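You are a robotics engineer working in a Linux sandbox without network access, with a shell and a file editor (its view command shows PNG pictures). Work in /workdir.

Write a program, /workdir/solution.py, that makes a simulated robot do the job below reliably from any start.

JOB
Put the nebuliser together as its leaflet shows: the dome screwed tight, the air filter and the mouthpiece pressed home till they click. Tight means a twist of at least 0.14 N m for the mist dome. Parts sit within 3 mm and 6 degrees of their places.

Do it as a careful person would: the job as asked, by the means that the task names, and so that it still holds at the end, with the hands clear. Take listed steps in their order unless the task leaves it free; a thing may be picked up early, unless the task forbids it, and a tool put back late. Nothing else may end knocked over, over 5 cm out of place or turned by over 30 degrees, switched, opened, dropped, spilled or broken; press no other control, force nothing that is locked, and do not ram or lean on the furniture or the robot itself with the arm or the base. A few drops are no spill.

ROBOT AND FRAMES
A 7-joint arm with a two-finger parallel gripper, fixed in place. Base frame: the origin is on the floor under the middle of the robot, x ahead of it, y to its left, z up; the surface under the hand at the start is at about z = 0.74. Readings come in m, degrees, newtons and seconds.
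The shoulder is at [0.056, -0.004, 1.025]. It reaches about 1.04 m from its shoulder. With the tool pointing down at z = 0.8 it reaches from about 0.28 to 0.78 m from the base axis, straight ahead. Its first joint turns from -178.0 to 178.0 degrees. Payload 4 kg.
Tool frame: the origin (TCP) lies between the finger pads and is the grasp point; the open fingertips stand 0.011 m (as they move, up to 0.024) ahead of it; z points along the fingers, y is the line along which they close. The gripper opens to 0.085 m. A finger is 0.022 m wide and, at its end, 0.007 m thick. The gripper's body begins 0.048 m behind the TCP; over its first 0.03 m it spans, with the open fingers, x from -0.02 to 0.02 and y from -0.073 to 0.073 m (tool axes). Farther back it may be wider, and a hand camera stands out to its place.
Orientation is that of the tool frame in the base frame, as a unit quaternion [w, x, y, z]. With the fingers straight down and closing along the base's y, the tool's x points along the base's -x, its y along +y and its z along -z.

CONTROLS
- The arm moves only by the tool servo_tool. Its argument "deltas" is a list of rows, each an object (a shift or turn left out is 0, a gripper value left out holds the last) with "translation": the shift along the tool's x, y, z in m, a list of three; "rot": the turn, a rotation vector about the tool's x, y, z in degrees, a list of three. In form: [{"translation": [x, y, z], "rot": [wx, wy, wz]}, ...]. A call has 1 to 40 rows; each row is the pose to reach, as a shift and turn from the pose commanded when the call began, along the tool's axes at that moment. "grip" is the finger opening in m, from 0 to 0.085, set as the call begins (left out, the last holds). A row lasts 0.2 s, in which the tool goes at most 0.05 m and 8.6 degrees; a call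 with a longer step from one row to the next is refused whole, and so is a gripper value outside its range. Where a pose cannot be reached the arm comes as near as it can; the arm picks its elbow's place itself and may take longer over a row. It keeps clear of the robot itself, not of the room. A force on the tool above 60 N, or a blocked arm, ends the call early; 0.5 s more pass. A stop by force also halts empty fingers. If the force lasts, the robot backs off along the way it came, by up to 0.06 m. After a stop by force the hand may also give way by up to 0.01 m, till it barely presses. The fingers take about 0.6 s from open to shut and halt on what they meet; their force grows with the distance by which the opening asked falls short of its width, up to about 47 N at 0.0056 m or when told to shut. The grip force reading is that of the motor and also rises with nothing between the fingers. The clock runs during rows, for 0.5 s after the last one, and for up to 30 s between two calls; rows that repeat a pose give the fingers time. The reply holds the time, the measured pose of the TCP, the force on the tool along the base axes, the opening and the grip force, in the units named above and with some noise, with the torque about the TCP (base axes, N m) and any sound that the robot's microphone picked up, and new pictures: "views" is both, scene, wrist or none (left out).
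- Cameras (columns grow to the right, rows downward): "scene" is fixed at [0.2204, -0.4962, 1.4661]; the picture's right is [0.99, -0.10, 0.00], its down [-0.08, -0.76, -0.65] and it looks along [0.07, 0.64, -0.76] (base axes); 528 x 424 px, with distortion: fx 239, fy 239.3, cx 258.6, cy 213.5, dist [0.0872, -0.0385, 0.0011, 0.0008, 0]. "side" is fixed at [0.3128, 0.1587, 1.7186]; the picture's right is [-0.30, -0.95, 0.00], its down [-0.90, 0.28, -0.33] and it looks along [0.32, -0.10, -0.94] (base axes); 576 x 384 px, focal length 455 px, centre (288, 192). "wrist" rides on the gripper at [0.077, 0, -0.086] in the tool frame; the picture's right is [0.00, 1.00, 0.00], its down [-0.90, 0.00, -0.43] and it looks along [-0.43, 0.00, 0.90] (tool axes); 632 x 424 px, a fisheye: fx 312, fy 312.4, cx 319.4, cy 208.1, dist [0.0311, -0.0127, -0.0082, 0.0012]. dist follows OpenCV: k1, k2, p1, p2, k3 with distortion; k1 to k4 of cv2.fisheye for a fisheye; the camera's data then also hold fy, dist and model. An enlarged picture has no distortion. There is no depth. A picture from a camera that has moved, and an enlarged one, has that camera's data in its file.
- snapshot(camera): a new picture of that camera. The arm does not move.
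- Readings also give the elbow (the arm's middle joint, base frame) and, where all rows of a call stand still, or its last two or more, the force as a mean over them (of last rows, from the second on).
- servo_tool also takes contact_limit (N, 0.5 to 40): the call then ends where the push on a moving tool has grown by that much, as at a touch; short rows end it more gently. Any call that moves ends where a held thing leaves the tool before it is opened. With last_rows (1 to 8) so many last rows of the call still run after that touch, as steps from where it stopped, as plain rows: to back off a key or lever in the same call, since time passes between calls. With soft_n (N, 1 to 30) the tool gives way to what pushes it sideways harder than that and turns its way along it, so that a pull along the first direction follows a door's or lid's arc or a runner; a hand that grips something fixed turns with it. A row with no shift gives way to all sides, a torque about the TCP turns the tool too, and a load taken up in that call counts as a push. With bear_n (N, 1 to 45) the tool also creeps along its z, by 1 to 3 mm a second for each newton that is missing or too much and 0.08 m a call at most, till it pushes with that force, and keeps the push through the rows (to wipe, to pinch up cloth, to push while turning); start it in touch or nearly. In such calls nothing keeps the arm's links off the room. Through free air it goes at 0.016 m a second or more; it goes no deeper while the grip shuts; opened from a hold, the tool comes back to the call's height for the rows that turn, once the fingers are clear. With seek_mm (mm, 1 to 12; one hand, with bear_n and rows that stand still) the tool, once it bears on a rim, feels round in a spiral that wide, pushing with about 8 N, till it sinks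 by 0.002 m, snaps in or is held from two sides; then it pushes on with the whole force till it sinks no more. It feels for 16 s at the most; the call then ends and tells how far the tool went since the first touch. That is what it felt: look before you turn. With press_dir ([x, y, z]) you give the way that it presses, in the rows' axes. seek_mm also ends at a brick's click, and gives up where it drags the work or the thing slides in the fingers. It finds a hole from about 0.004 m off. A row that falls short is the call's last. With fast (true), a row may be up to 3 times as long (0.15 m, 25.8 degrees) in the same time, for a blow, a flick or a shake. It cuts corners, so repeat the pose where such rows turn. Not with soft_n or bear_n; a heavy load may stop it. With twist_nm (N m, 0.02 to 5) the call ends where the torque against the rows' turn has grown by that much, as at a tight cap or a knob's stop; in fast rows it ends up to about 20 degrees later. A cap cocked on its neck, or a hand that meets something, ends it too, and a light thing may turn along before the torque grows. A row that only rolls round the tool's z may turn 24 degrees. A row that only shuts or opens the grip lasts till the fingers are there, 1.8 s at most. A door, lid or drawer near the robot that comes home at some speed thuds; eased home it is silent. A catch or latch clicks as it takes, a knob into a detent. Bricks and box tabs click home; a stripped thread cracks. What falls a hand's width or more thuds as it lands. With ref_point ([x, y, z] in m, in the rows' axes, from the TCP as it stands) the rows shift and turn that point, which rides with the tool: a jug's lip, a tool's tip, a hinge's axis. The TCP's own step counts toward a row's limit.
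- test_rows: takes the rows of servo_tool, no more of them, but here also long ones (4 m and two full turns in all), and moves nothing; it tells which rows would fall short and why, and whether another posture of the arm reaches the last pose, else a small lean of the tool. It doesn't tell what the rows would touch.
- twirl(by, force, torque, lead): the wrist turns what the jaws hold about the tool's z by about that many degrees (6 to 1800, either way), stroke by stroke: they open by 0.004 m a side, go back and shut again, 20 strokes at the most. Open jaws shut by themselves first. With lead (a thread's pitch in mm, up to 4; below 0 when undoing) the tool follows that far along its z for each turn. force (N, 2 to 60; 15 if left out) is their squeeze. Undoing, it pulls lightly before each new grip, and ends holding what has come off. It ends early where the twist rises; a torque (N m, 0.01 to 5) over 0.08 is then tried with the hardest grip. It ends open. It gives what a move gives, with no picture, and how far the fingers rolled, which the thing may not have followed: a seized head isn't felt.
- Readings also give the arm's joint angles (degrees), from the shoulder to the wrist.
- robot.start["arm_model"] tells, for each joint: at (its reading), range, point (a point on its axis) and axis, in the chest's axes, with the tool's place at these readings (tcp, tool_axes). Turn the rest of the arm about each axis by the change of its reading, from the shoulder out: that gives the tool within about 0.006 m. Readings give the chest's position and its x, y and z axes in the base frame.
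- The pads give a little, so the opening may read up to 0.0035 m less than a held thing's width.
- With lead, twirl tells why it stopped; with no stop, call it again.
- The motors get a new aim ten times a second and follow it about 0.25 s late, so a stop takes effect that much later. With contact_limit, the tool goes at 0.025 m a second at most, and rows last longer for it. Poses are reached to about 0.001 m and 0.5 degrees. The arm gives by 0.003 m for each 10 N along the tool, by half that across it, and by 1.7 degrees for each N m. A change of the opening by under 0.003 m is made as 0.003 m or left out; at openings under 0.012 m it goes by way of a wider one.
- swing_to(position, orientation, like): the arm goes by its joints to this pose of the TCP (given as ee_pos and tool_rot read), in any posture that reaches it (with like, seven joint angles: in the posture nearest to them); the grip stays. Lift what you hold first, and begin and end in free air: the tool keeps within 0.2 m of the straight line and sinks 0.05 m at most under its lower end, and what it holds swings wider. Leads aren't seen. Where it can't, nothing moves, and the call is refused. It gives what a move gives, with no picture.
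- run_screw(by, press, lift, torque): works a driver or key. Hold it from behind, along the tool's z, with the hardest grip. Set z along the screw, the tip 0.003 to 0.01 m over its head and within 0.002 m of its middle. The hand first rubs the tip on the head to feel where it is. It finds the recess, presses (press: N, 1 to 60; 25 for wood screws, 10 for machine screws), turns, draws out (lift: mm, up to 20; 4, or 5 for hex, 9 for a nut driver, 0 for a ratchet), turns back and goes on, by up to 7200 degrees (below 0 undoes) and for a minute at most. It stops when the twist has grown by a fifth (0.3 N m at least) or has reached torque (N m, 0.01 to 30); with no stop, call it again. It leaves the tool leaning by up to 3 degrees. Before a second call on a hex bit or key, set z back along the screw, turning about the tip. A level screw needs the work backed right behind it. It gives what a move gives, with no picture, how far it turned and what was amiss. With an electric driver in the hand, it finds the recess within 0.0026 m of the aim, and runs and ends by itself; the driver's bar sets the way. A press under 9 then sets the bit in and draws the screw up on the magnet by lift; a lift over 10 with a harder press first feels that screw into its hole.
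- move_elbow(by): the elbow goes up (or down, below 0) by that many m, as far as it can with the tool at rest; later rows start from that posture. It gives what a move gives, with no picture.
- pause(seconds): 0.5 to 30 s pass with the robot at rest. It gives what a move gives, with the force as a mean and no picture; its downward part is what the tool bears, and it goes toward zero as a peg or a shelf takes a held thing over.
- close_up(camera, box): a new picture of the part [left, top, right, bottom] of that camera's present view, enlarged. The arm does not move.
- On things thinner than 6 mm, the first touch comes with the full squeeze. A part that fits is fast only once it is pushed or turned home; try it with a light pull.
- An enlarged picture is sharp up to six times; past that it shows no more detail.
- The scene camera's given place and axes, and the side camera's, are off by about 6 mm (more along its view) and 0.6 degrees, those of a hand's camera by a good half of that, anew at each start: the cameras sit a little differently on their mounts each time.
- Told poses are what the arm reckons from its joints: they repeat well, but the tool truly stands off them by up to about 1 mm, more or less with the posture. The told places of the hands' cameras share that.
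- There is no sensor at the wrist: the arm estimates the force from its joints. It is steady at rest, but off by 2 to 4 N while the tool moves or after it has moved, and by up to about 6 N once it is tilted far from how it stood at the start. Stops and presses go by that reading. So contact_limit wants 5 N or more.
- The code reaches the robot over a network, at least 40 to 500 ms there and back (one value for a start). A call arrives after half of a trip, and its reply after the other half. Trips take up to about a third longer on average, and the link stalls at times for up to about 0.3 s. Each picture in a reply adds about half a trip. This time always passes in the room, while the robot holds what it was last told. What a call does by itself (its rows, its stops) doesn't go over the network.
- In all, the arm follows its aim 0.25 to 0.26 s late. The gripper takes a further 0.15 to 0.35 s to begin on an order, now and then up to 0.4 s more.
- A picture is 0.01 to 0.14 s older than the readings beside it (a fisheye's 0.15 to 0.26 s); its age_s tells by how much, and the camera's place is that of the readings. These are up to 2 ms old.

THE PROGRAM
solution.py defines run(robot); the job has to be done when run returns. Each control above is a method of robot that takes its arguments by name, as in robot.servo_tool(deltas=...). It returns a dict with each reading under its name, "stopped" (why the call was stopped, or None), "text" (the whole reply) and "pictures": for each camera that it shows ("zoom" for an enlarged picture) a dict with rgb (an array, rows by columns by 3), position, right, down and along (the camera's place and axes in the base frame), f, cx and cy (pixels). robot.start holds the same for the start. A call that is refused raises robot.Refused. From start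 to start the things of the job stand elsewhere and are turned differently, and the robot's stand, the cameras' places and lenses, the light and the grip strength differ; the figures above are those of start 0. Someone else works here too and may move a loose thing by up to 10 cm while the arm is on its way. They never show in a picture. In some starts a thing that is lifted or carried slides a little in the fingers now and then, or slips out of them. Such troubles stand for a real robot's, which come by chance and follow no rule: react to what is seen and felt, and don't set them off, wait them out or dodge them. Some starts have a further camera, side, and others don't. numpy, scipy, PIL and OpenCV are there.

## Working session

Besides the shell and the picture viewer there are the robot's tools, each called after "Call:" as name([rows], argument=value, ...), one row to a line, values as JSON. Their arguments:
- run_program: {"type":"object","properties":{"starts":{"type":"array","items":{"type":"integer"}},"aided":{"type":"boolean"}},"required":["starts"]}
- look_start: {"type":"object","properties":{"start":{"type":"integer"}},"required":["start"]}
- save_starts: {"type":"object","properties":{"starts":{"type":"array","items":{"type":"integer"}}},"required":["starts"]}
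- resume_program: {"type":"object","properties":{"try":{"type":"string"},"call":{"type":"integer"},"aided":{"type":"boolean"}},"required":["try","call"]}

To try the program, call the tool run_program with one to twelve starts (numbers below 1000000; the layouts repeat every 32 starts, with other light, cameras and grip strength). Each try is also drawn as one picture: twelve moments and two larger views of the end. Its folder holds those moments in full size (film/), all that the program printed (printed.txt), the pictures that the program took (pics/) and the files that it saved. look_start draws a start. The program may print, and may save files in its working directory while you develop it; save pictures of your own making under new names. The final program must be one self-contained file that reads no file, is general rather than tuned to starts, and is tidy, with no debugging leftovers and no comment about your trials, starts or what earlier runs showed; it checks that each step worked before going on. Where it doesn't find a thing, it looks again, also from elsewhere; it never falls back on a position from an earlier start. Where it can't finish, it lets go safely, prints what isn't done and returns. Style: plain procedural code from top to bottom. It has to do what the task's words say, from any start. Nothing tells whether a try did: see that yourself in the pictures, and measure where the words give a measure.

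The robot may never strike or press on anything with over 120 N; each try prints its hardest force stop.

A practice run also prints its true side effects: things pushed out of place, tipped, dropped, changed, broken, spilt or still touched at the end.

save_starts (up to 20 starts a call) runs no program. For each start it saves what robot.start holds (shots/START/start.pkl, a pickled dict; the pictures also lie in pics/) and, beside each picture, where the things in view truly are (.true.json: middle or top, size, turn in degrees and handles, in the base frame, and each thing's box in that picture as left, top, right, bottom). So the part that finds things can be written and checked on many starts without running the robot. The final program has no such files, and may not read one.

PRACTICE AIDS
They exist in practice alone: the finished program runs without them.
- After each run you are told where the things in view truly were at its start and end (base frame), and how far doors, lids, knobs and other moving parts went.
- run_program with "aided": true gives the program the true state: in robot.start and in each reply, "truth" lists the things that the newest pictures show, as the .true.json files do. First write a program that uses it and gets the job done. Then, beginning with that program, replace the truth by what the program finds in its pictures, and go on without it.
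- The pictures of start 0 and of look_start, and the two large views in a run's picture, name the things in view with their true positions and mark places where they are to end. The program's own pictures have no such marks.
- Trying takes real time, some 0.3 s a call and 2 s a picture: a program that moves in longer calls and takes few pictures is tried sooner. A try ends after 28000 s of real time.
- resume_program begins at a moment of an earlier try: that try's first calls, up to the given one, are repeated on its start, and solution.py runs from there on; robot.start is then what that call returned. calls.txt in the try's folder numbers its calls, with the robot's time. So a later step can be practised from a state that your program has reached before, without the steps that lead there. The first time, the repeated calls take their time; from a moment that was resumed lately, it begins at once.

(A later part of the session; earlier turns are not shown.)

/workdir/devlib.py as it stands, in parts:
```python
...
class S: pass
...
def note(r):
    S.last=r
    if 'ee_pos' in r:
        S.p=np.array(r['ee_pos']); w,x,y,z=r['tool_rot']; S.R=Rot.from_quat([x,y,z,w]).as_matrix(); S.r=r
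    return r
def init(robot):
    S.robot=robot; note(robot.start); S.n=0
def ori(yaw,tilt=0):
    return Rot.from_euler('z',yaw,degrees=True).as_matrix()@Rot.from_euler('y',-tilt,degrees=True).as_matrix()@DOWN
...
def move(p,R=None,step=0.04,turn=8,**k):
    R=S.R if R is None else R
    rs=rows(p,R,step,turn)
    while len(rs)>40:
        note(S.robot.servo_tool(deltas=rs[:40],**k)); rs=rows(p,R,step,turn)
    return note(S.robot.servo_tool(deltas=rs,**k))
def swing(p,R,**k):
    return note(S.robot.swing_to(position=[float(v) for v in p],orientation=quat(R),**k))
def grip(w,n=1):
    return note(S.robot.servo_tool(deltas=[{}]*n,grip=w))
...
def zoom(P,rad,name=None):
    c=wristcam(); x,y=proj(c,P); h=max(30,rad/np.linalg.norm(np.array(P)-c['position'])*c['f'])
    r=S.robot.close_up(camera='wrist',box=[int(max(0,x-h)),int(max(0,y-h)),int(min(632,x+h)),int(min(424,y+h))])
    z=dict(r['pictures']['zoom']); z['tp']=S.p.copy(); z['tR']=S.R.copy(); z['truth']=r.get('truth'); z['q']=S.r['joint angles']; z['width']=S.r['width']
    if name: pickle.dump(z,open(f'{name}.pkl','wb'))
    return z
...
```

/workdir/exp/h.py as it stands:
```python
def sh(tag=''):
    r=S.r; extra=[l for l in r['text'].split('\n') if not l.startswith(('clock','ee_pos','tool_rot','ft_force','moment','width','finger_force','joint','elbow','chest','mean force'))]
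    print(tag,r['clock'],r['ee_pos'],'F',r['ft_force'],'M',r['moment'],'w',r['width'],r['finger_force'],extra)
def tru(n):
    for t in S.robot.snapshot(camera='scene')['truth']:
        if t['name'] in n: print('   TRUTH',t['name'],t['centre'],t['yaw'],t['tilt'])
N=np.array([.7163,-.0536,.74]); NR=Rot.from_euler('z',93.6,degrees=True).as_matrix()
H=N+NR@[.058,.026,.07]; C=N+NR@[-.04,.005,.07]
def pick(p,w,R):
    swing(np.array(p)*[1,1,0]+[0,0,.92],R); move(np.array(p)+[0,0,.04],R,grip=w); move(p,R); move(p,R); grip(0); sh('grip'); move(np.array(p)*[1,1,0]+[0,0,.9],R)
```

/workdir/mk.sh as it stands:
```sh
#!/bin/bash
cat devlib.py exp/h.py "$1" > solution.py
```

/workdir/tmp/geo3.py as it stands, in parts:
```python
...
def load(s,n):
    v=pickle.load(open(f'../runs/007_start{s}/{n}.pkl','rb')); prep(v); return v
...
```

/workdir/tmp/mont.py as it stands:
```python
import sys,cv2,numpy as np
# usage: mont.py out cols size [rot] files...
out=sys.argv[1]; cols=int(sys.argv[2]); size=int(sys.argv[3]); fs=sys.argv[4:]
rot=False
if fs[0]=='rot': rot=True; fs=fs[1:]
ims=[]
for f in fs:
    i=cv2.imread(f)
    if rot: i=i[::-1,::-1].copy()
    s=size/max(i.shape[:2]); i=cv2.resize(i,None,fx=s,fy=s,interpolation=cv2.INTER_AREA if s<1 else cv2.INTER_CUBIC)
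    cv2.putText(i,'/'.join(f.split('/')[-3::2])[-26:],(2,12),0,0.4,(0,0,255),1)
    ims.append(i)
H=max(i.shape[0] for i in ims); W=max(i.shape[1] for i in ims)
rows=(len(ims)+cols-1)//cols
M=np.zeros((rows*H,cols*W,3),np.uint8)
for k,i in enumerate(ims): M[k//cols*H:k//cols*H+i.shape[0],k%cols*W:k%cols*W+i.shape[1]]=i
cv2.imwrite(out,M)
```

```bash
cd /workdir; python3 tmp/mont.py tmp/m.png 5 380 $(ls runs/009_start0/pics/*zoom.png) $(ls runs/008_start0/pics/*zoom.png | tail -4); tail -3 runs/009_start0/calls.txt
cat > exp/e5.py <<'E'
def run(robot):
    init(robot); note(robot.servo_tool(deltas=[{}])); R=S.R.copy()
    # dome centre z .827 -> .781
    move(S.p+[0,0,-.040],R); sh('low'); move(S.p+[0,0,-.012],R,contact_limit=6); sh('touch'); print({k:v for k,v in S.r.items() if k not in('text','pictures','truth')})
    tru(['mist dome']); grip(.085); move(S.p-R[:,2]*.07,R); tru(['mist dome'])
    c=[t for t in robot.snapshot(camera='side')['truth'] if t['name']=='mist dome'][0]['centre']
    R=ori(0); g=np.array([c[0],c[1],.74+.045])
    move(S.p+[0,0,.08],R); move(g+[0,0,.07],R); zoom(c,.06); move(g,R); move(g,R); grip(0); sh('grip'); move(g+[0,0,.14],R)
    P=C+[0,0,.045]
    move(P+[0,0,.07],R); sh('hover'); 
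    for i in range(3): note(robot.servo_tool(deltas=[{}]*3)); sh('wait')
    zoom(C+[0,0,.05],.08);tru(['mist dome'])
    move(P+[0,0,.035],R); sh('h');move(P+[0,0,.035],R); sh('h');zoom(C+[0,0,.04],.07)
    move(P+[0,0,-.002],R,contact_limit=6); sh('touch');tru(['mist dome']);zoom(C+[0,0,.03],.07)
E
./mk.sh exp/e5.py
```

```text
105 134.9 s servo_tool
106 135.1 s close_up
107 135.3 s snapshot
```

View /workdir/tmp/m.png

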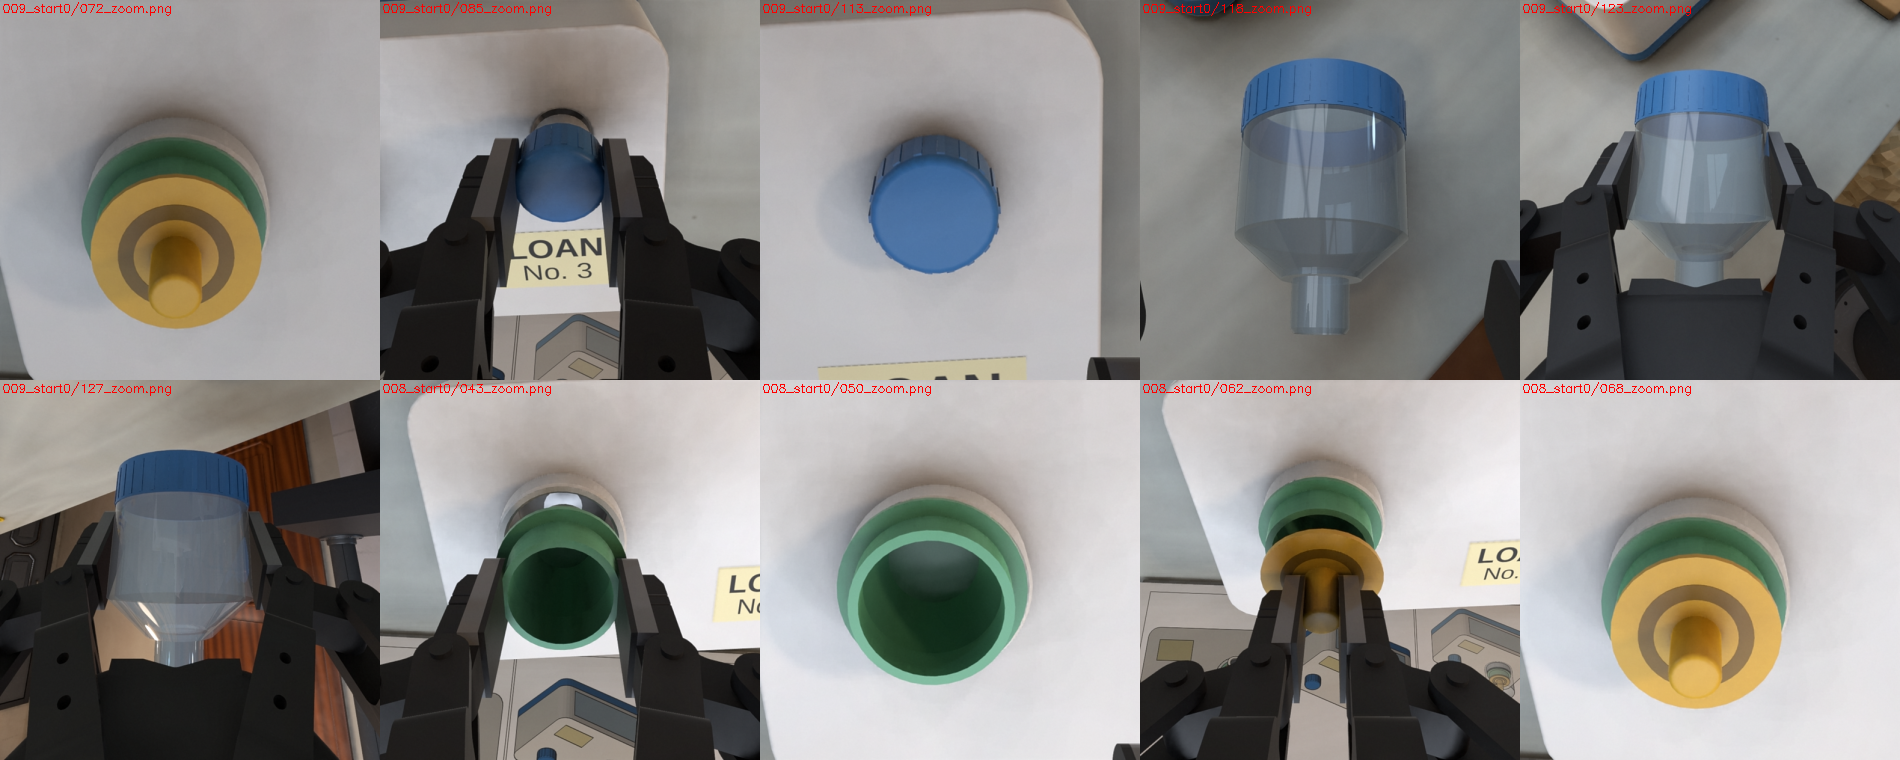

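Call:
resume_program(try="009_start0", call=107, aided=true)

```text
start 0: the program ran to its end; ended at 165 s after 27 calls; force stops 0; side effects: neb dome is still touched; picture: runs/010_start0/film.png
truly, at the start (base frame, m): nebuliser middle [0.716, -0.053, 0.781], turned 94.0 degrees; medicine cup middle [0.678, 0.336, 0.76], turned 165.0 degrees; mist baffle middle [0.766, 0.23, 0.754], turned -80.0 degrees; air filter middle [0.6, 0.28, 0.754], turned -18.0 degrees; mist dome middle [0.542, 0.062, 0.769], turned 134.0 degrees; mouthpiece middle [0.623, -0.236, 0.752], turned 157.0 degrees; drying peg middle [0.565, -0.18, 0.752], turned -90.0 degrees
truly, at the end (base frame, m): nebuliser middle [0.716, -0.053, 0.781], turned 94.0 degrees; medicine cup middle [0.714, -0.095, 0.816], turned 165.0 degrees; mist baffle middle [0.715, -0.094, 0.843], turned -79.0 degrees; air filter middle [0.687, 0.003, 0.81], turned -25.0 degrees; mist dome middle [0.714, -0.094, 0.858], turned -35.0 degrees; mouthpiece middle [0.623, -0.236, 0.752], turned 157.0 degrees; drying peg middle [0.565, -0.18, 0.752], turned -90.0 degrees; nebuliser leaflet middle [0.936, -0.032, 0.873], turned -94.0 degrees
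low 137.4 [0.549, 0.0598, 0.7939] F [-7.2, 0.8, 23.9] M [-1.78, -2.66, -0.62] w 0.0577 44.5 []
touch 138.4 [0.55, 0.0597, 0.7944] F [-0.1, -0.3, 4.7] M [0.09, -0.27, 0.0] w 0.0577 44.3 ["stopped in row 1: the force on the tool changed by as much as was asked; the commanded pose now lies on the row's line, as far along as the tool got"]
{'stopped': "stopped in row 1: the force on the tool changed by as much as was asked; the commanded pose now lies on the row's line, as far along as the tool got", 'clock': 138.4, 'ee_pos': [0.55, 0.0597, 0.7944], 'tool_rot': [-0.138, 0.87, -0.361, -0.306], 'ft_force': [-0.1, -0.3, 4.7], 'moment': [0.09, -0.27, 0.0], 'width': 0.0577, 'finger_force': 44.3, 'joint angles': [-16.7, 64.9, -21.1, 62.4, -7.3, 83.9, -40.0], 'elbow': [0.422, -0.1148, 1.205], "joints allow a turn about the tool's z of": [160.0, -250.0], 'chest position': [0.0003, -0.0002, 1.0247], 'chest axes': [[1.0, 0.0, -0.0001], [0.0, 1.0, 0.0], [0.0001, 0.0, 1.0]], 'stopped in row 1': "the force on the tool changed by as much as was asked; the commanded pose now lies on the row's line, as far along as the tool got"}
   TRUTH mist dome [0.548, 0.061, 0.799] -42.0 8
   TRUTH mist dome [0.555, 0.055, 0.781] -41.0 0
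grip 151.4 [0.5545, 0.0561, 0.7854] F [-0.6, -0.8, 0.8] M [0.31, 0.18, 0.08] w 0.0577 46.9 []
hover 155.1 [0.7131, -0.094, 0.9245] F [-0.2, 1.2, 1.1] M [-0.2, 0.12, 0.0] w 0.057 44.7 []
wait 156.4 [0.7138, -0.0936, 0.9252] F [1.1, 0.3, 1.1] M [-0.18, 0.37, -0.16] w 0.057 45.1 []
wait 157.7 [0.7138, -0.0936, 0.9251] F [1.1, 0.3, 1.1] M [-0.18, 0.36, -0.16] w 0.057 44.5 []
wait 158.9 [0.7138, -0.0937, 0.9251] F [1.1, 0.2, 1.0] M [-0.16, 0.37, -0.17] w 0.057 44.1 []
   TRUTH mist dome [0.713, -0.094, 0.922] -35.0 1
h 161.0 [0.7134, -0.094, 0.8902] F [1.2, 0.2, 1.7] M [0.18, 0.35, -0.11] w 0.057 44.6 []
h 161.9 [0.7145, -0.0942, 0.8902] F [1.7, -1.4, 1.0] M [0.39, 0.45, -0.22] w 0.057 44.6 []
touch 164.5 [0.7144, -0.0937, 0.8605] F [1.6, 0.9, 2.6] M [-0.25, 0.43, 0.16] w 0.057 44.0 ["stopped in row 1: the force on the tool changed by as much as was asked; the commanded pose now lies on the row's line, as far along as the tool got"]
   TRUTH mist dome [0.714, -0.094, 0.858] -35.0 0
```

```bash
cd /workdir
cat > exp/e6.py <<'E'
def run(robot):
    init(robot); note(robot.servo_tool(deltas=[{}])); R=S.R.copy()
    def pr(cam,P):
        p=robot.snapshot(camera=cam)['pictures'][cam]; d=P-p['position']; u=p['f']*(d@p['right'])/(d@p['along'])+p['cx']; v=p['f']*(d@p['down'])/(d@p['along'])+p['cy']; h=.17*p['f']/(d@p['along'])
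        z=robot.close_up(camera=cam,box=[int(u-h),int(v-h),int(u+h),int(v+h)])['pictures']['zoom']; z['tp']=S.p; z['tR']=S.R; pickle.dump(z,open(cam+'.pkl','wb'))
    pr('scene',S.p+[0,0,.08])
    for i in range(4):
        note(robot.twirl(by=360,force=15,torque=0.2,lead=3)); sh('twirl'); tru(['mist dome','nebuliser'])
        if 'twist' in S.r['text']: break
    zoom(C+[0,0,.03],.07)
E
./mk.sh exp/e6.py; tail -1 runs/010_start0/calls.txt
```

```text
134 164.9 s close_up
```

Call:
resume_program(try="010_start0", call=134, aided=true)

```text
start 0: the program ran to its end; ended at 238 s after 8 calls; force stops 0; side effects: none; picture: runs/011_start0/film.png
truly, at the start (base frame, m): nebuliser middle [0.716, -0.053, 0.781], turned 94.0 degrees; medicine cup middle [0.678, 0.336, 0.76], turned 165.0 degrees; mist baffle middle [0.766, 0.23, 0.754], turned -80.0 degrees; air filter middle [0.6, 0.28, 0.754], turned -18.0 degrees; mist dome middle [0.542, 0.062, 0.769], turned 134.0 degrees; mouthpiece middle [0.623, -0.236, 0.752], turned 157.0 degrees; drying peg middle [0.565, -0.18, 0.752], turned -90.0 degrees
truly, at the end (base frame, m): nebuliser middle [0.716, -0.054, 0.781], turned 94.0 degrees; medicine cup middle [0.713, -0.094, 0.816], turned 166.0 degrees; mist baffle middle [0.713, -0.094, 0.843], turned -81.0 degrees; air filter middle [0.687, 0.003, 0.81], turned -25.0 degrees; mist dome middle [0.714, -0.094, 0.852], turned -35.0 degrees; mouthpiece middle [0.623, -0.236, 0.752], turned 157.0 degrees; drying peg middle [0.565, -0.18, 0.752], turned -90.0 degrees; nebuliser leaflet middle [0.936, -0.032, 0.873], turned -94.0 degrees
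twirl 196.4 [0.714, -0.0941, 0.8805] F [0.1, -0.7, -0.3] M [0.31, 0.3, 0.04] w 0.0717 0.1 ['fingers rolled: 360.0', 'strokes: 3']
   TRUTH nebuliser [0.716, -0.054, 0.781] 94.0 0
   TRUTH mist dome [0.714, -0.094, 0.855] -40.0 0
twirl 237.3 [0.7143, -0.0935, 0.8789] F [1.7, -0.7, 2.3] M [0.38, 0.44, -0.23] w 0.0721 0.0 ['fingers rolled: 321.0', 'strokes: 4', 'stopped: the twist at the wrist rose to the torque asked for']
   TRUTH nebuliser [0.716, -0.054, 0.781] 94.0 0
   TRUTH mist dome [0.714, -0.094, 0.852] -35.0 0
```

```bash
cd /workdir; tail -1 runs/011_start0/calls.txt; python3 - <<'E'
import pickle,cv2,numpy as np
v=pickle.load(open('runs/011_start0/scene.pkl','rb')); im=v['rgb'][...,::-1].copy(); im=(255*(im/255)**.6).astype(np.uint8)
import glob
b=cv2.imread(sorted(glob.glob('runs/011_start0/pics/*zoom.png'))[-1])
cv2.imwrite('tmp/m.png',np.hstack([cv2.resize(im,None,fx=632/im.shape[0],fy=632/im.shape[0]),b]))
E
cat > exp/e7.py <<'E'
def run(robot):
    init(robot); note(robot.servo_tool(deltas=[{}])); R=S.R.copy()
    note(robot.servo_tool(deltas=[{'translation':[0,0,.026]}]*4)); sh('at'); grip(0); sh('g')
    def tr():
        T={t['name']:t for t in robot.snapshot(camera='wrist')['truth']}
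        return [(T[n]['centre'],T[n]['yaw']) for n in ('mist dome','nebuliser') if n in T]
    for d in [-4]*6+[4]*22:
        note(robot.servo_tool(deltas=[{'rot':[0,0,d]}]*4)); r=S.r
        print(d,r['joint angles'][6],r['moment'][2],r['ft_force'][2],r['text'].split('\n')[-1] if 'heard' in r['text'] else '',tr())
E
./mk.sh exp/e7.py
```

```text
142 237.7 s close_up
```

View /workdir/tmp/m.png

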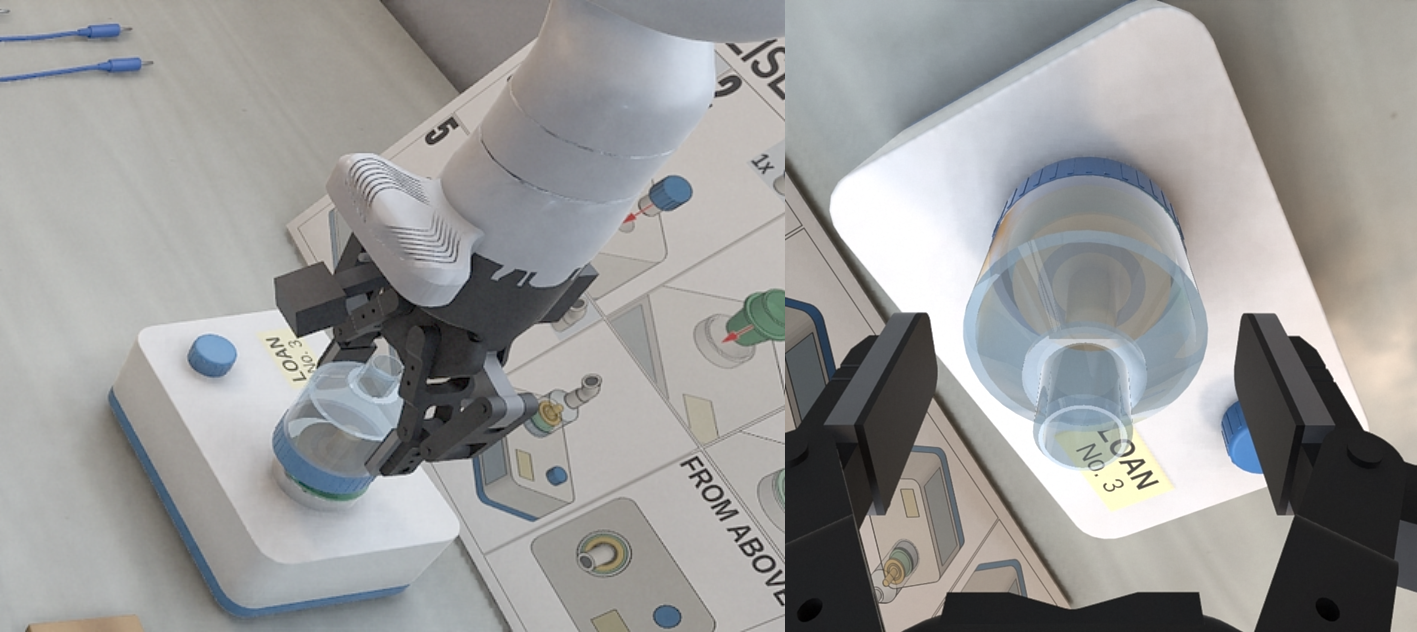

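Call:
resume_program(try="011_start0", call=142, aided=true)

```text
start 0: the program ran to its end; ended at 290 s after 59 calls; force stops 0; side effects: neb dome is still touched; picture: runs/012_start0/film.png
truly, at the start (base frame, m): nebuliser middle [0.716, -0.053, 0.781], turned 94.0 degrees; medicine cup middle [0.678, 0.336, 0.76], turned 165.0 degrees; mist baffle middle [0.766, 0.23, 0.754], turned -80.0 degrees; air filter middle [0.6, 0.28, 0.754], turned -18.0 degrees; mist dome middle [0.542, 0.062, 0.769], turned 134.0 degrees; mouthpiece middle [0.623, -0.236, 0.752], turned 157.0 degrees; drying peg middle [0.565, -0.18, 0.752], turned -90.0 degrees
truly, at the end (base frame, m): nebuliser middle [0.749, -0.073, 0.781], turned 36.0 degrees; medicine cup middle [0.714, -0.091, 0.816], turned 109.0 degrees; mist baffle middle [0.713, -0.091, 0.843], turned -139.0 degrees; air filter middle [0.781, -0.018, 0.81], turned -83.0 degrees; mist dome middle [0.714, -0.092, 0.852], turned -98.0 degrees; mouthpiece middle [0.623, -0.236, 0.752], turned 157.0 degrees; drying peg middle [0.565, -0.18, 0.752], turned -90.0 degrees; nebuliser leaflet middle [0.955, -0.034, 0.873], turned -93.0 degrees
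9] M [0.21, 0.49, 0.14] w 0.0721 0.0 []
g 241.8 [0.7143, -0.0933, 0.853] F [1.1, -0.4, 1.0] M [0.12, 0.54, 0.17] w 0.0567 46.4 []
-4 -94.2 -0.24 1.9  [([0.714, -0.094, 0.852], -31.0), ([0.716, -0.054, 0.781], 94.0)]
-4 -90.3 -0.12 2.2  [([0.714, -0.094, 0.852], -27.0), ([0.716, -0.054, 0.781], 94.0)]
-4 -86.8 -0.04 1.9  [([0.714, -0.094, 0.852], -24.0), ([0.716, -0.054, 0.781], 94.0)]
-4 -82.9 0.11 2.6  [([0.714, -0.094, 0.852], -19.0), ([0.716, -0.054, 0.781], 94.0)]
-4 -79.3 0.01 2.4  [([0.714, -0.094, 0.852], -15.0), ([0.716, -0.054, 0.781], 94.0)]
-4 -75.5 0.14 5.5  [([0.714, -0.094, 0.852], -11.0), ([0.716, -0.054, 0.781], 94.0)]
4 -79.0 0.17 4.1  [([0.714, -0.094, 0.852], -15.0), ([0.716, -0.054, 0.781], 94.0)]
4 -82.7 0.1 4.2  [([0.714, -0.094, 0.852], -19.0), ([0.716, -0.054, 0.781], 94.0)]
4 -86.4 0.22 2.5  [([0.714, -0.094, 0.852], -23.0), ([0.716, -0.054, 0.781], 94.0)]
4 -89.8 0.27 2.2  [([0.714, -0.094, 0.852], -27.0), ([0.716, -0.054, 0.781], 94.0)]
4 -93.4 0.3 0.9  [([0.714, -0.094, 0.852], -31.0), ([0.716, -0.054, 0.781], 94.0)]
4 -97.1 0.31 2.4  [([0.714, -0.094, 0.852], -35.0), ([0.716, -0.054, 0.781], 94.0)]
4 -100.8 0.27 2.6  [([0.714, -0.094, 0.852], -39.0), ([0.716, -0.054, 0.781], 94.0)]
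4 -103.7 0.68 0.6  [([0.714, -0.093, 0.852], -42.0), ([0.717, -0.053, 0.781], 92.0)]
4 -107.5 0.59 2.0  [([0.714, -0.093, 0.852], -46.0), ([0.72, -0.053, 0.781], 88.0)]
4 -111.4 0.64 1.8  [([0.714, -0.094, 0.852], -50.0), ([0.723, -0.055, 0.781], 84.0)]
4 -114.8 0.5 2.8  [([0.714, -0.093, 0.852], -54.0), ([0.725, -0.054, 0.781], 80.0)]
4 -118.7 0.6 2.3  [([0.714, -0.093, 0.852], -58.0), ([0.729, -0.055, 0.781], 76.0)]
4 -122.5 0.47 1.2  [([0.715, -0.092, 0.852], -62.0), ([0.732, -0.056, 0.781], 72.0)]
4 -126.4 0.36 0.5  [([0.715, -0.094, 0.852], -66.0), ([0.735, -0.059, 0.781], 68.0)]
4 -129.6 0.62 2.6  [([0.714, -0.093, 0.852], -70.0), ([0.736, -0.059, 0.781], 64.0)]
4 -133.6 0.38 1.4  [([0.714, -0.094, 0.852], -74.0), ([0.739, -0.062, 0.781], 60.0)]
4 -137.2 0.65 2.3  [([0.714, -0.092, 0.852], -78.0), ([0.741, -0.061, 0.781], 56.0)]
4 -141.0 0.71 2.4  [([0.714, -0.091, 0.852], -82.0), ([0.743, -0.063, 0.781], 52.0)]
4 -144.9 0.68 1.7  [([0.715, -0.091, 0.852], -86.0), ([0.745, -0.064, 0.781], 48.0)]
4 -148.5 0.56 2.4  [([0.715, -0.091, 0.852], -90.0), ([0.747, -0.067, 0.781], 44.0)]
4 -152.2 0.63 0.8  [([0.714, -0.092, 0.852], -94.0), ([0.748, -0.07, 0.781], 40.0)]
4 -155.9 0.7 1.9  [([0.714, -0.092, 0.852], -98.0), ([0.749, -0.073, 0.781], 36.0)]
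```

```bash
cd /workdir; cat > exp/e7.py <<'E'
def run(robot):
    init(robot); note(robot.servo_tool(deltas=[{}])); R=S.R.copy()
    note(robot.servo_tool(deltas=[{'translation':[0,0,.026]}]*4)); grip(0)
    def tr():
        T={t['name']:t for t in robot.snapshot(camera='wrist')['truth']}
        return [(T[n]['yaw']) for n in ('mist dome','nebuliser') if n in T]
    def st(d,dz=0,t=False):
        note(robot.servo_tool(deltas=[{'rot':[0,0,d],'translation':[0,0,dz]}]*4)); r=S.r
        print((d,r['joint angles'][6],r['moment'][2],r['ft_force'][2]),r['text'].split('\n')[-1] if 'heard' in r['text'] else '',tr() if t else '',end=' ')
    st(0,0,True)
    for i in range(10): st(1,0,i%2)
    print('\nback')
    for i in range(4): st(-15,0,True)
    print('\nforward')
    for i in range(32): st(2,0,i%4==3)
    print('\npress')
    for i in range(4):
        st(0,.007)
        for j in range(3): st(2,0,j==2)
E
./mk.sh exp/e7.py
```

```text
(no output)
```

Call:
resume_program(try="011_start0", call=142, aided=true)

```text
start 0: the program ran to its end; ended at 340 s after 88 calls; force stops 0; side effects: neb dome is still touched; picture: runs/013_start0/film.png
truly, at the start (base frame, m): nebuliser middle [0.716, -0.053, 0.781], turned 94.0 degrees; medicine cup middle [0.678, 0.336, 0.76], turned 165.0 degrees; mist baffle middle [0.766, 0.23, 0.754], turned -80.0 degrees; air filter middle [0.6, 0.28, 0.754], turned -18.0 degrees; mist dome middle [0.542, 0.062, 0.769], turned 134.0 degrees; mouthpiece middle [0.623, -0.236, 0.752], turned 157.0 degrees; drying peg middle [0.565, -0.18, 0.752], turned -90.0 degrees
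truly, at the end (base frame, m): nebuliser middle [0.731, -0.054, 0.781], turned 77.0 degrees; medicine cup middle [0.716, -0.092, 0.816], turned 150.0 degrees; mist baffle middle [0.716, -0.091, 0.843], turned -98.0 degrees; air filter middle [0.719, 0.008, 0.81], turned -42.0 degrees; mist dome middle [0.717, -0.092, 0.852], turned -57.0 degrees; mouthpiece middle [0.623, -0.236, 0.752], turned 157.0 degrees; drying peg middle [0.565, -0.18, 0.752], turned -90.0 degrees; nebuliser leaflet middle [0.936, -0.032, 0.873], turned -94.0 degrees
(0, -97.4, 0.18, 1.2)  [-35.0, 94.0] (1, -98.0, 0.36, 1.8)   (1, -98.9, 0.39, 1.1)  [-36.0, 94.0] (1, -99.9, 0.32, 1.0)   (1, -100.8, 0.32, 0.6)  [-38.0, 94.0] (1, -101.8, 0.23, 0.1)   (1, -102.4, 0.41, 0.7)  [-40.0, 94.0] (1, -102.5, 0.74, 0.8)   (1, -103.7, 0.62, 2.2)  [-42.0, 92.0] (1, -104.6, 0.63, 0.9)   (1, -105.4, 0.84, 2.2)  [-43.0, 91.0] 
back
(-15, -96.3, -0.23, 1.9)  [-30.0, 91.0] (-15, -85.8, -0.03, 1.9)  [-15.0, 91.0] (-15, -75.1, 0.07, 4.1)  [0.0, 91.0] (-15, -64.5, -0.01, 3.1)  [15.0, 91.0] 
forward
(2, -66.2, 0.02, 3.8)   (2, -68.1, 0.05, 2.4)   (2, -69.8, 0.02, 3.9)   (2, -71.7, 0.13, 2.4)  [7.0, 91.0] (2, -73.4, 0.2, 3.1)   (2, -75.2, 0.1, 2.9)   (2, -77.1, 0.15, 2.4)   (2, -79.0, 0.21, 2.1)  [-1.0, 91.0] (2, -80.9, 0.15, 2.6)   (2, -82.6, 0.13, 3.5)   (2, -84.5, 0.1, 4.2)   (2, -86.2, 0.05, 2.9)  [-9.0, 91.0] (2, -88.1, 0.18, 4.7)   (2, -89.9, 0.03, 4.0)   (2, -91.6, 0.03, 4.0)   (2, -93.4, 0.15, 3.9)  [-17.0, 91.0] (2, -95.2, 0.18, 5.2)   (2, -97.3, 0.08, 4.3)   (2, -98.8, 0.2, 3.6)   (2, -100.7, 0.15, 1.7)  [-25.0, 91.0] (2, -102.7, 0.09, 1.9)   (2, -104.1, 0.13, 2.9)   (2, -105.9, 0.27, 2.6)   (2, -107.9, 0.16, 1.8)  [-33.0, 91.0] (2, -109.6, 0.13, 1.8)   (2, -111.4, 0.22, 1.9)   (2, -113.3, 0.37, 1.0)   (2, -114.8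, 0.42, 1.8)  [-40.0, 91.0] (2, -117.0, 0.33, 1.9)   (2, -118.0, 0.9, 2.0)   (2, -119.9, 0.75, 2.0)   (2, -121.7, 0.61, 1.5)  [-48.0, 86.0] 
press
(0, -121.7, 0.54, 11.0)   (2, -123.0, 0.82, 9.7)   (2, -124.6, 1.11, 9.6)   (2, -126.6, 0.87, 8.9)  [-53.0, 81.0] (0, -126.5, 0.89, 18.2)   (2, -128.3, 1.28, 18.5)   (2, -130.2, 1.28, 17.9)   (2, -132.1, 1.27, 17.4)  [-57.0, 77.0] (0, -132.1, 1.2, 26.6)   (2, -133.8, 1.29, 26.5)   (2, -135.8, 0.91, 26.5)   (2, -137.9, 0.85, 23.8)  [-57.0, 77.0] (0, -138.4, 0.56, 32.9)   (2, -140.4, 0.83, 31.8)   (2, -142.2, 0.78, 30.4)   (2, -143.8, 0.95, 28.1)  [-57.0, 77.0]
```

```bash
cd /workdir; cat runs/013_start0/printed.txt
```

```text
(0, -97.4, 0.18, 1.2)  [-35.0, 94.0] (1, -98.0, 0.36, 1.8)   (1, -98.9, 0.39, 1.1)  [-36.0, 94.0] (1, -99.9, 0.32, 1.0)   (1, -100.8, 0.32, 0.6)  [-38.0, 94.0] (1, -101.8, 0.23, 0.1)   (1, -102.4, 0.41, 0.7)  [-40.0, 94.0] (1, -102.5, 0.74, 0.8)   (1, -103.7, 0.62, 2.2)  [-42.0, 92.0] (1, -104.6, 0.63, 0.9)   (1, -105.4, 0.84, 2.2)  [-43.0, 91.0] 
back
(-15, -96.3, -0.23, 1.9)  [-30.0, 91.0] (-15, -85.8, -0.03, 1.9)  [-15.0, 91.0] (-15, -75.1, 0.07, 4.1)  [0.0, 91.0] (-15, -64.5, -0.01, 3.1)  [15.0, 91.0] 
forward
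(2, -66.2, 0.02, 3.8)   (2, -68.1, 0.05, 2.4)   (2, -69.8, 0.02, 3.9)   (2, -71.7, 0.13, 2.4)  [7.0, 91.0] (2, -73.4, 0.2, 3.1)   (2, -75.2, 0.1, 2.9)   (2, -77.1, 0.15, 2.4)   (2, -79.0, 0.21, 2.1)  [-1.0, 91.0] (2, -80.9, 0.15, 2.6)   (2, -82.6, 0.13, 3.5)   (2, -84.5, 0.1, 4.2)   (2, -86.2, 0.05, 2.9)  [-9.0, 91.0] (2, -88.1, 0.18, 4.7)   (2, -89.9, 0.03, 4.0)   (2, -91.6, 0.03, 4.0)   (2, -93.4, 0.15, 3.9)  [-17.0, 91.0] (2, -95.2, 0.18, 5.2)   (2, -97.3, 0.08, 4.3)   (2, -98.8, 0.2, 3.6)   (2, -100.7, 0.15, 1.7)  [-25.0, 91.0] (2, -102.7, 0.09, 1.9)   (2, -104.1, 0.13, 2.9)   (2, -105.9, 0.27, 2.6)   (2, -107.9, 0.16, 1.8)  [-33.0, 91.0] (2, -109.6, 0.13, 1.8)   (2, -111.4, 0.22, 1.9)   (2, -113.3, 0.37, 1.0)   (2, -114.8, 0.42, 1.8)  [-40.0, 91.0] (2, -117.0, 0.33, 1.9)   (2, -118.0, 0.9, 2.0)   (2, -119.9, 0.75, 2.0)   (2, -121.7, 0.61, 1.5)  [-48.0, 86.0] 
press
(0, -121.7, 0.54, 11.0)   (2, -123.0, 0.82, 9.7)   (2, -124.6, 1.11, 9.6)   (2, -126.6, 0.87, 8.9)  [-53.0, 81.0] (0, -126.5, 0.89, 18.2)   (2, -128.3, 1.28, 18.5)   (2, -130.2, 1.28, 17.9)   (2, -132.1, 1.27, 17.4)  [-57.0, 77.0] (0, -132.1, 1.2, 26.6)   (2, -133.8, 1.29, 26.5)   (2, -135.8, 0.91, 26.5)   (2, -137.9, 0.85, 23.8)  [-57.0, 77.0] (0, -138.4, 0.56, 32.9)   (2, -140.4, 0.83, 31.8)   (2, -142.2, 0.78, 30.4)   (2, -143.8, 0.95, 28.1)  [-57.0, 77.0] 
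```

```bash
cd /workdir
cat > exp/e8.py <<'E'
def tool(z,x):
    z=np.array(z,float); z/=np.linalg.norm(z); x=np.array(x,float); x-=z*(x@z); x/=np.linalg.norm(x); return np.c_[x,np.cross(z,x),z]
def go(p,R,**k):
    move(p,R,**k); return note(S.robot.servo_tool(deltas=[{}]*2))
def run(robot):
    init(robot); note(robot.servo_tool(deltas=[{}])); R=S.R.copy()
    go(S.p+[0,0,.08],R,grip=.042)
    o=np.array([.6173,-.2052,.7557]); a=np.array([.384,-.917,-.105]); a/=np.linalg.norm(a); X=np.array([-.131,.059,-.99]); M=tool(a,X)
    th=np.radians(55); z=-a*np.cos(th)+M[:,0]*np.sin(th); R=tool(z,a); p=o+a*.013-z*(.023-.005)
    swing(p+[0,0,.2],R); go(p-z*.07,R); zoom(o+a*.03,.05); tru(['mouthpiece']); go(p,R); sh('at'); grip(0); sh('grip'); go(p+[0,0,.06],R); zoom(S.p,.05)
    G=M.T@R; g=M.T@(p-o)
    best=None
    M2=Rot.from_euler('z',0,degrees=True).as_matrix(); 
    for yaw in range(0,360,15):
        M2=Rot.from_euler('z',yaw,degrees=True).as_matrix(); R2=M2@G
        if best is None or R2[0,2]>best[0]: best=(R2[0,2],M2,R2)
    _,M2,R2=best; o2=np.array([.60,-.30,.74]); p2=o2+M2@g
    swing(p2+[0,0,.12],R2); go(p2+[0,0,.01],R2); zoom(S.p,.05); tru(['mouthpiece']); go(p2+[0,0,-.004],R2,contact_limit=5); sh('touch'); tru(['mouthpiece']); grip(.042); tru(['mouthpiece']); go(S.p-R2[:,2]*.07,R2); tru(['mouthpiece'])
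    zoom(o2+[0,0,.03],.05,'stand'); print(M2.round(3),o2)
    R3=tool([0,0,-1],M2[:,1]); p3=o2+[0,0,.005+.023]
    go(S.p+[0,0,.06],R2); swing(p3+[0,0,.12],R3); go(p3+[0,0,.08],R3); zoom(o2+[0,0,.03],.05); go(p3,R3); grip(0); sh('grip'); go(p3+[0,0,.2],R3); zoom(S.p,.05); tru(['mouthpiece'])
    R4=tool([0,0,-1],NR[:,1]); p4=C+[0,0,.065+.028]
    swing(p4+[0,0,.05],R4); go(p4+[0,0,.022],R4); sh('hover'); zoom(S.p+[0,0,-.03],.06);tru(['mouthpiece'])
    for i in range(30):
        note(robot.servo_tool(deltas=[{'translation':[0,0,.002]}]*2)); r=S.r; print(r['ee_pos'],r['ft_force'],r.get('heard'),end='|')
        if S.r['ft_force'][2]>45 or 'heard' in r['text']: break
    tru(['mouthpiece'])
    note(robot.servo_tool(deltas=[{'translation':[0,0,-S.r['ft_force'][2]/1400]}]*4)); sh(); grip(.042); go(S.p+[0,0,.06],R4); tru(['mouthpiece']); zoom(S.p+[0,0,-.06],.06)
E
./mk.sh exp/e8.py
```

```text
(no output)
```

Call:
resume_program(try="011_start0", call=142, aided=true)

```text
start 0: the program crashed; ended at 241 s after 4 calls; force stops 0; side effects: none; picture: runs/014_start0/film.png
truly, at the start (base frame, m): nebuliser middle [0.716, -0.053, 0.781], turned 94.0 degrees; medicine cup middle [0.678, 0.336, 0.76], turned 165.0 degrees; mist baffle middle [0.766, 0.23, 0.754], turned -80.0 degrees; air filter middle [0.6, 0.28, 0.754], turned -18.0 degrees; mist dome middle [0.542, 0.062, 0.769], turned 134.0 degrees; mouthpiece middle [0.623, -0.236, 0.752], turned 157.0 degrees; drying peg middle [0.565, -0.18, 0.752], turned -90.0 degrees
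truly, at the end (base frame, m): nebuliser middle [0.716, -0.054, 0.781], turned 94.0 degrees; medicine cup middle [0.713, -0.094, 0.816], turned 166.0 degrees; mist baffle middle [0.713, -0.094, 0.843], turned -81.0 degrees; air filter middle [0.687, 0.003, 0.81], turned -25.0 degrees; mist dome middle [0.714, -0.094, 0.852], turned -35.0 degrees; mouthpiece middle [0.623, -0.236, 0.752], turned 157.0 degrees; nebuliser leaflet middle [0.936, -0.032, 0.873], turned -94.0 degrees; drying peg middle [0.565, -0.18, 0.752], turned -90.0 degrees
Traceback (most recent call last):
  File "solution.py", line 69, in run
    swing(p+[0,0,.2],R); go(p-z*.07,R); zoom(o+a*.03,.05); tru(['mouthpiece']); go(p,R); sh('at'); grip(0); sh('grip'); go(p+[0,0,.06],R); zoom(S.p,.05)
    ~~~~~^^^^^^^^^^^^^^
  File "solution.py", line 28, in swing
    return note(S.robot.swing_to(position=[float(v) for v in p],orientation=quat(R),**k))
                ~~~~~~~~~~~~~~~~^^^^^^^^^^^^^^^^^^^^^^^^^^^^^^^^^^^^^^^^^^^^^^^^^^^^^^^^
Refused: it found no way there; nothing moved
```

```bash
cd /workdir; cat runs/014_start0/printed.txt; python3 tmp/mont.py tmp/m.png 5 380 $(ls runs/014_start0/pics/*zoom.png | tail -8)
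```

```text
Traceback (most recent call last):
  File "solution.py", line 69, in run
    swing(p+[0,0,.2],R); go(p-z*.07,R); zoom(o+a*.03,.05); tru(['mouthpiece']); go(p,R); sh('at'); grip(0); sh('grip'); go(p+[0,0,.06],R); zoom(S.p,.05)
    ~~~~~^^^^^^^^^^^^^^
  File "solution.py", line 28, in swing
    return note(S.robot.swing_to(position=[float(v) for v in p],orientation=quat(R),**k))
                ~~~~~~~~~~~~~~~~^^^^^^^^^^^^^^^^^^^^^^^^^^^^^^^^^^^^^^^^^^^^^^^^^^^^^^^^
Refused: it found no way there; nothing moved
```

View /workdir/tmp/m.png

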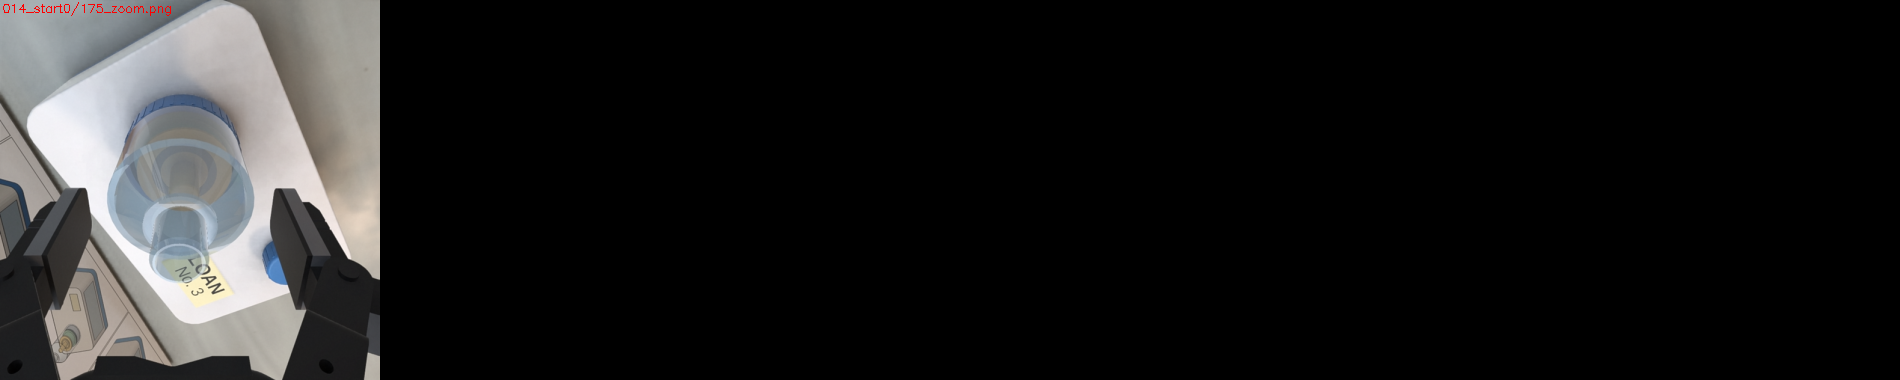

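```bash
cd /workdir; sed -i 's/th=np.radians(55)/th=np.radians(68)/; s/swing(p+\[0,0,.2\],R); go(p-z\*.07,R)/go([.58,-.22,.96],S.R); swing(p+[-.04,0,.12],R); go(p-z*.07,R)/; s/p=o+a\*.013/p=o+a*.0145/' exp/e8.py; ./mk.sh exp/e8.py
```

```text
(no output)
```

Call:
resume_program(try="011_start0", call=142, aided=true)

```text
start 0: the program ran to its end; ended at 333 s after 77 calls; force stops 0; side effects: none; picture: runs/015_start0/film.png
truly, at the start (base frame, m): nebuliser middle [0.716, -0.053, 0.781], turned 94.0 degrees; medicine cup middle [0.678, 0.336, 0.76], turned 165.0 degrees; mist baffle middle [0.766, 0.23, 0.754], turned -80.0 degrees; air filter middle [0.6, 0.28, 0.754], turned -18.0 degrees; mist dome middle [0.542, 0.062, 0.769], turned 134.0 degrees; mouthpiece middle [0.623, -0.236, 0.752], turned 157.0 degrees; drying peg middle [0.565, -0.18, 0.752], turned -90.0 degrees
truly, at the end (base frame, m): nebuliser middle [0.716, -0.054, 0.781], turned 94.0 degrees; medicine cup middle [0.713, -0.094, 0.816], turned 166.0 degrees; mist baffle middle [0.713, -0.094, 0.843], turned -81.0 degrees; air filter middle [0.687, 0.003, 0.81], turned -25.0 degrees; mist dome middle [0.714, -0.094, 0.852], turned -35.0 degrees; mouthpiece middle [0.62, -0.237, 0.752], turned 162.0 degrees; nebuliser leaflet middle [0.936, -0.032, 0.873], turned -94.0 degrees; drying peg middle [0.565, -0.18, 0.752], turned -90.0 degrees
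   TRUTH mouthpiece [0.623, -0.236, 0.752] 157.0 95
at 251.4 [0.6244, -0.2266, 0.7858] F [0.8, 1.0, 1.2] M [0.01, 0.08, 0.07] w 0.042 0.0 []
grip 253.2 [0.625, -0.2273, 0.79] F [0.1, 1.0, 6.1] M [-0.03, -0.09, 0.02] w 0.0 37.8 []
   TRUTH mouthpiece [0.62, -0.237, 0.752] 162.0 96
touch 272.1 [0.5831, -0.3001, 0.7594] F [1.6, -1.5, 1.3] M [-0.26, 0.75, 0.32] w 0.0 37.3 []
   TRUTH mouthpiece [0.62, -0.237, 0.752] 162.0 96
   TRUTH mouthpiece [0.62, -0.237, 0.752] 162.0 96
   TRUTH mouthpiece [0.62, -0.237, 0.752] 162.0 96
[[1. 0. 0.]
 [0. 1. 0.]
 [0. 0. 1.]] [ 0.6  -0.3   0.74]
grip 291.7 [0.5995, -0.2998, 0.7682] F [1.7, -0.9, 2.4] M [0.02, 0.48, 0.14] w 0.0 35.2 []
   TRUTH mouthpiece [0.62, -0.237, 0.752] 162.0 96
hover 303.0 [0.7139, -0.0943, 0.9258] F [0.1, -1.0, 2.3] M [0.35, 0.21, 0.02] w 0.0 34.8 []
   TRUTH mouthpiece [0.62, -0.237, 0.752] 162.0 96
[0.714, -0.0934, 0.9232] [0.4, 1.9, 2.4] None|[0.714, -0.0937, 0.9211] [0.4, -0.6, 2.4] None|[0.7139, -0.0937, 0.9193] [1.8, -2.0, 3.0] None|[0.714, -0.0938, 0.9173] [0.9, -0.6, 2.1] None|[0.714, -0.0939, 0.9168] [0.8, 0.0, 4.2] None|[0.714, -0.0939, 0.9168] [0.2, 0.3, 6.2] None|[0.7141, -0.0938, 0.9166] [-0.5, 0.4, 8.9] None|[0.7141, -0.0938, 0.9166] [-0.7, 0.5, 11.4] None|[0.7141, -0.0938, 0.9166] [-1.4, 0.5, 13.8] None|[0.7141, -0.0939, 0.9166] [-2.0, 0.7, 16.3] None|[0.7141, -0.0939, 0.9166] [-2.4, 0.9, 19.1] None|[0.7141, -0.0939, 0.9166] [-3.0, 1.1, 21.5] None|[0.7141, -0.0939, 0.9166] [-3.5, 1.1, 24.1] None|[0.7141, -0.0939, 0.9166] [-4.3, 1.2, 26.6] None|[0.7141, -0.0939, 0.9166] [-4.8, 1.4, 29.1] None|[0.7141, -0.0939, 0.9166] [-5.7, 1.6, 31.8] None|[0.714, -0.0939, 0.9166] [-6.2, 1.9, 34.3] None|[0.714, -0.0939, 0.9166] [-7.0, 2.0, 36.7] None|[0.714, -0.0939, 0.9166] [-7.9, 2.2, 39.3] None|[0.714, -0.0939, 0.9165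] [-8.7, 2.4, 42.0] None|[0.714, -0.0939, 0.9165] [-9.5, 2.6, 44.6] None|[0.714, -0.0939, 0.9165] [-10.3, 2.6, 47.0] None|   TRUTH mouthpiece [0.62, -0.237, 0.752] 162.0 96
 328.9 [0.7142, -0.0939, 0.9167] F [-0.4, -0.7, 5.6] M [0.18, 0.25, 0.07] w 0.0 37.0 []
   TRUTH mouthpiece [0.62, -0.237, 0.752] 162.0 96
```

```bash
cd /workdir; head -22 runs/015_start0/printed.txt | cut -c1-200; python3 tmp/mont.py tmp/m.png 5 380 $(ls runs/015_start0/pics/*zoom.png | tail -8)
```

```text
   TRUTH mouthpiece [0.623, -0.236, 0.752] 157.0 95
at 251.4 [0.6244, -0.2266, 0.7858] F [0.8, 1.0, 1.2] M [0.01, 0.08, 0.07] w 0.042 0.0 []
grip 253.2 [0.625, -0.2273, 0.79] F [0.1, 1.0, 6.1] M [-0.03, -0.09, 0.02] w 0.0 37.8 []
   TRUTH mouthpiece [0.62, -0.237, 0.752] 162.0 96
touch 272.1 [0.5831, -0.3001, 0.7594] F [1.6, -1.5, 1.3] M [-0.26, 0.75, 0.32] w 0.0 37.3 []
   TRUTH mouthpiece [0.62, -0.237, 0.752] 162.0 96
   TRUTH mouthpiece [0.62, -0.237, 0.752] 162.0 96
   TRUTH mouthpiece [0.62, -0.237, 0.752] 162.0 96
[[1. 0. 0.]
 [0. 1. 0.]
 [0. 0. 1.]] [ 0.6  -0.3   0.74]
grip 291.7 [0.5995, -0.2998, 0.7682] F [1.7, -0.9, 2.4] M [0.02, 0.48, 0.14] w 0.0 35.2 []
   TRUTH mouthpiece [0.62, -0.237, 0.752] 162.0 96
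hover 303.0 [0.7139, -0.0943, 0.9258] F [0.1, -1.0, 2.3] M [0.35, 0.21, 0.02] w 0.0 34.8 []
   TRUTH mouthpiece [0.62, -0.237, 0.752] 162.0 96
[0.714, -0.0934, 0.9232] [0.4, 1.9, 2.4] None|[0.714, -0.0937, 0.9211] [0.4, -0.6, 2.4] None|[0.7139, -0.0937, 0.9193] [1.8, -2.0, 3.0] None|[0.714, -0.0938, 0.9173] [0.9, -0.6, 2.1] None|[0.714, -0.0
 328.9 [0.7142, -0.0939, 0.9167] F [-0.4, -0.7, 5.6] M [0.18, 0.25, 0.07] w 0.0 37.0 []
   TRUTH mouthpiece [0.62, -0.237, 0.752] 162.0 96
```

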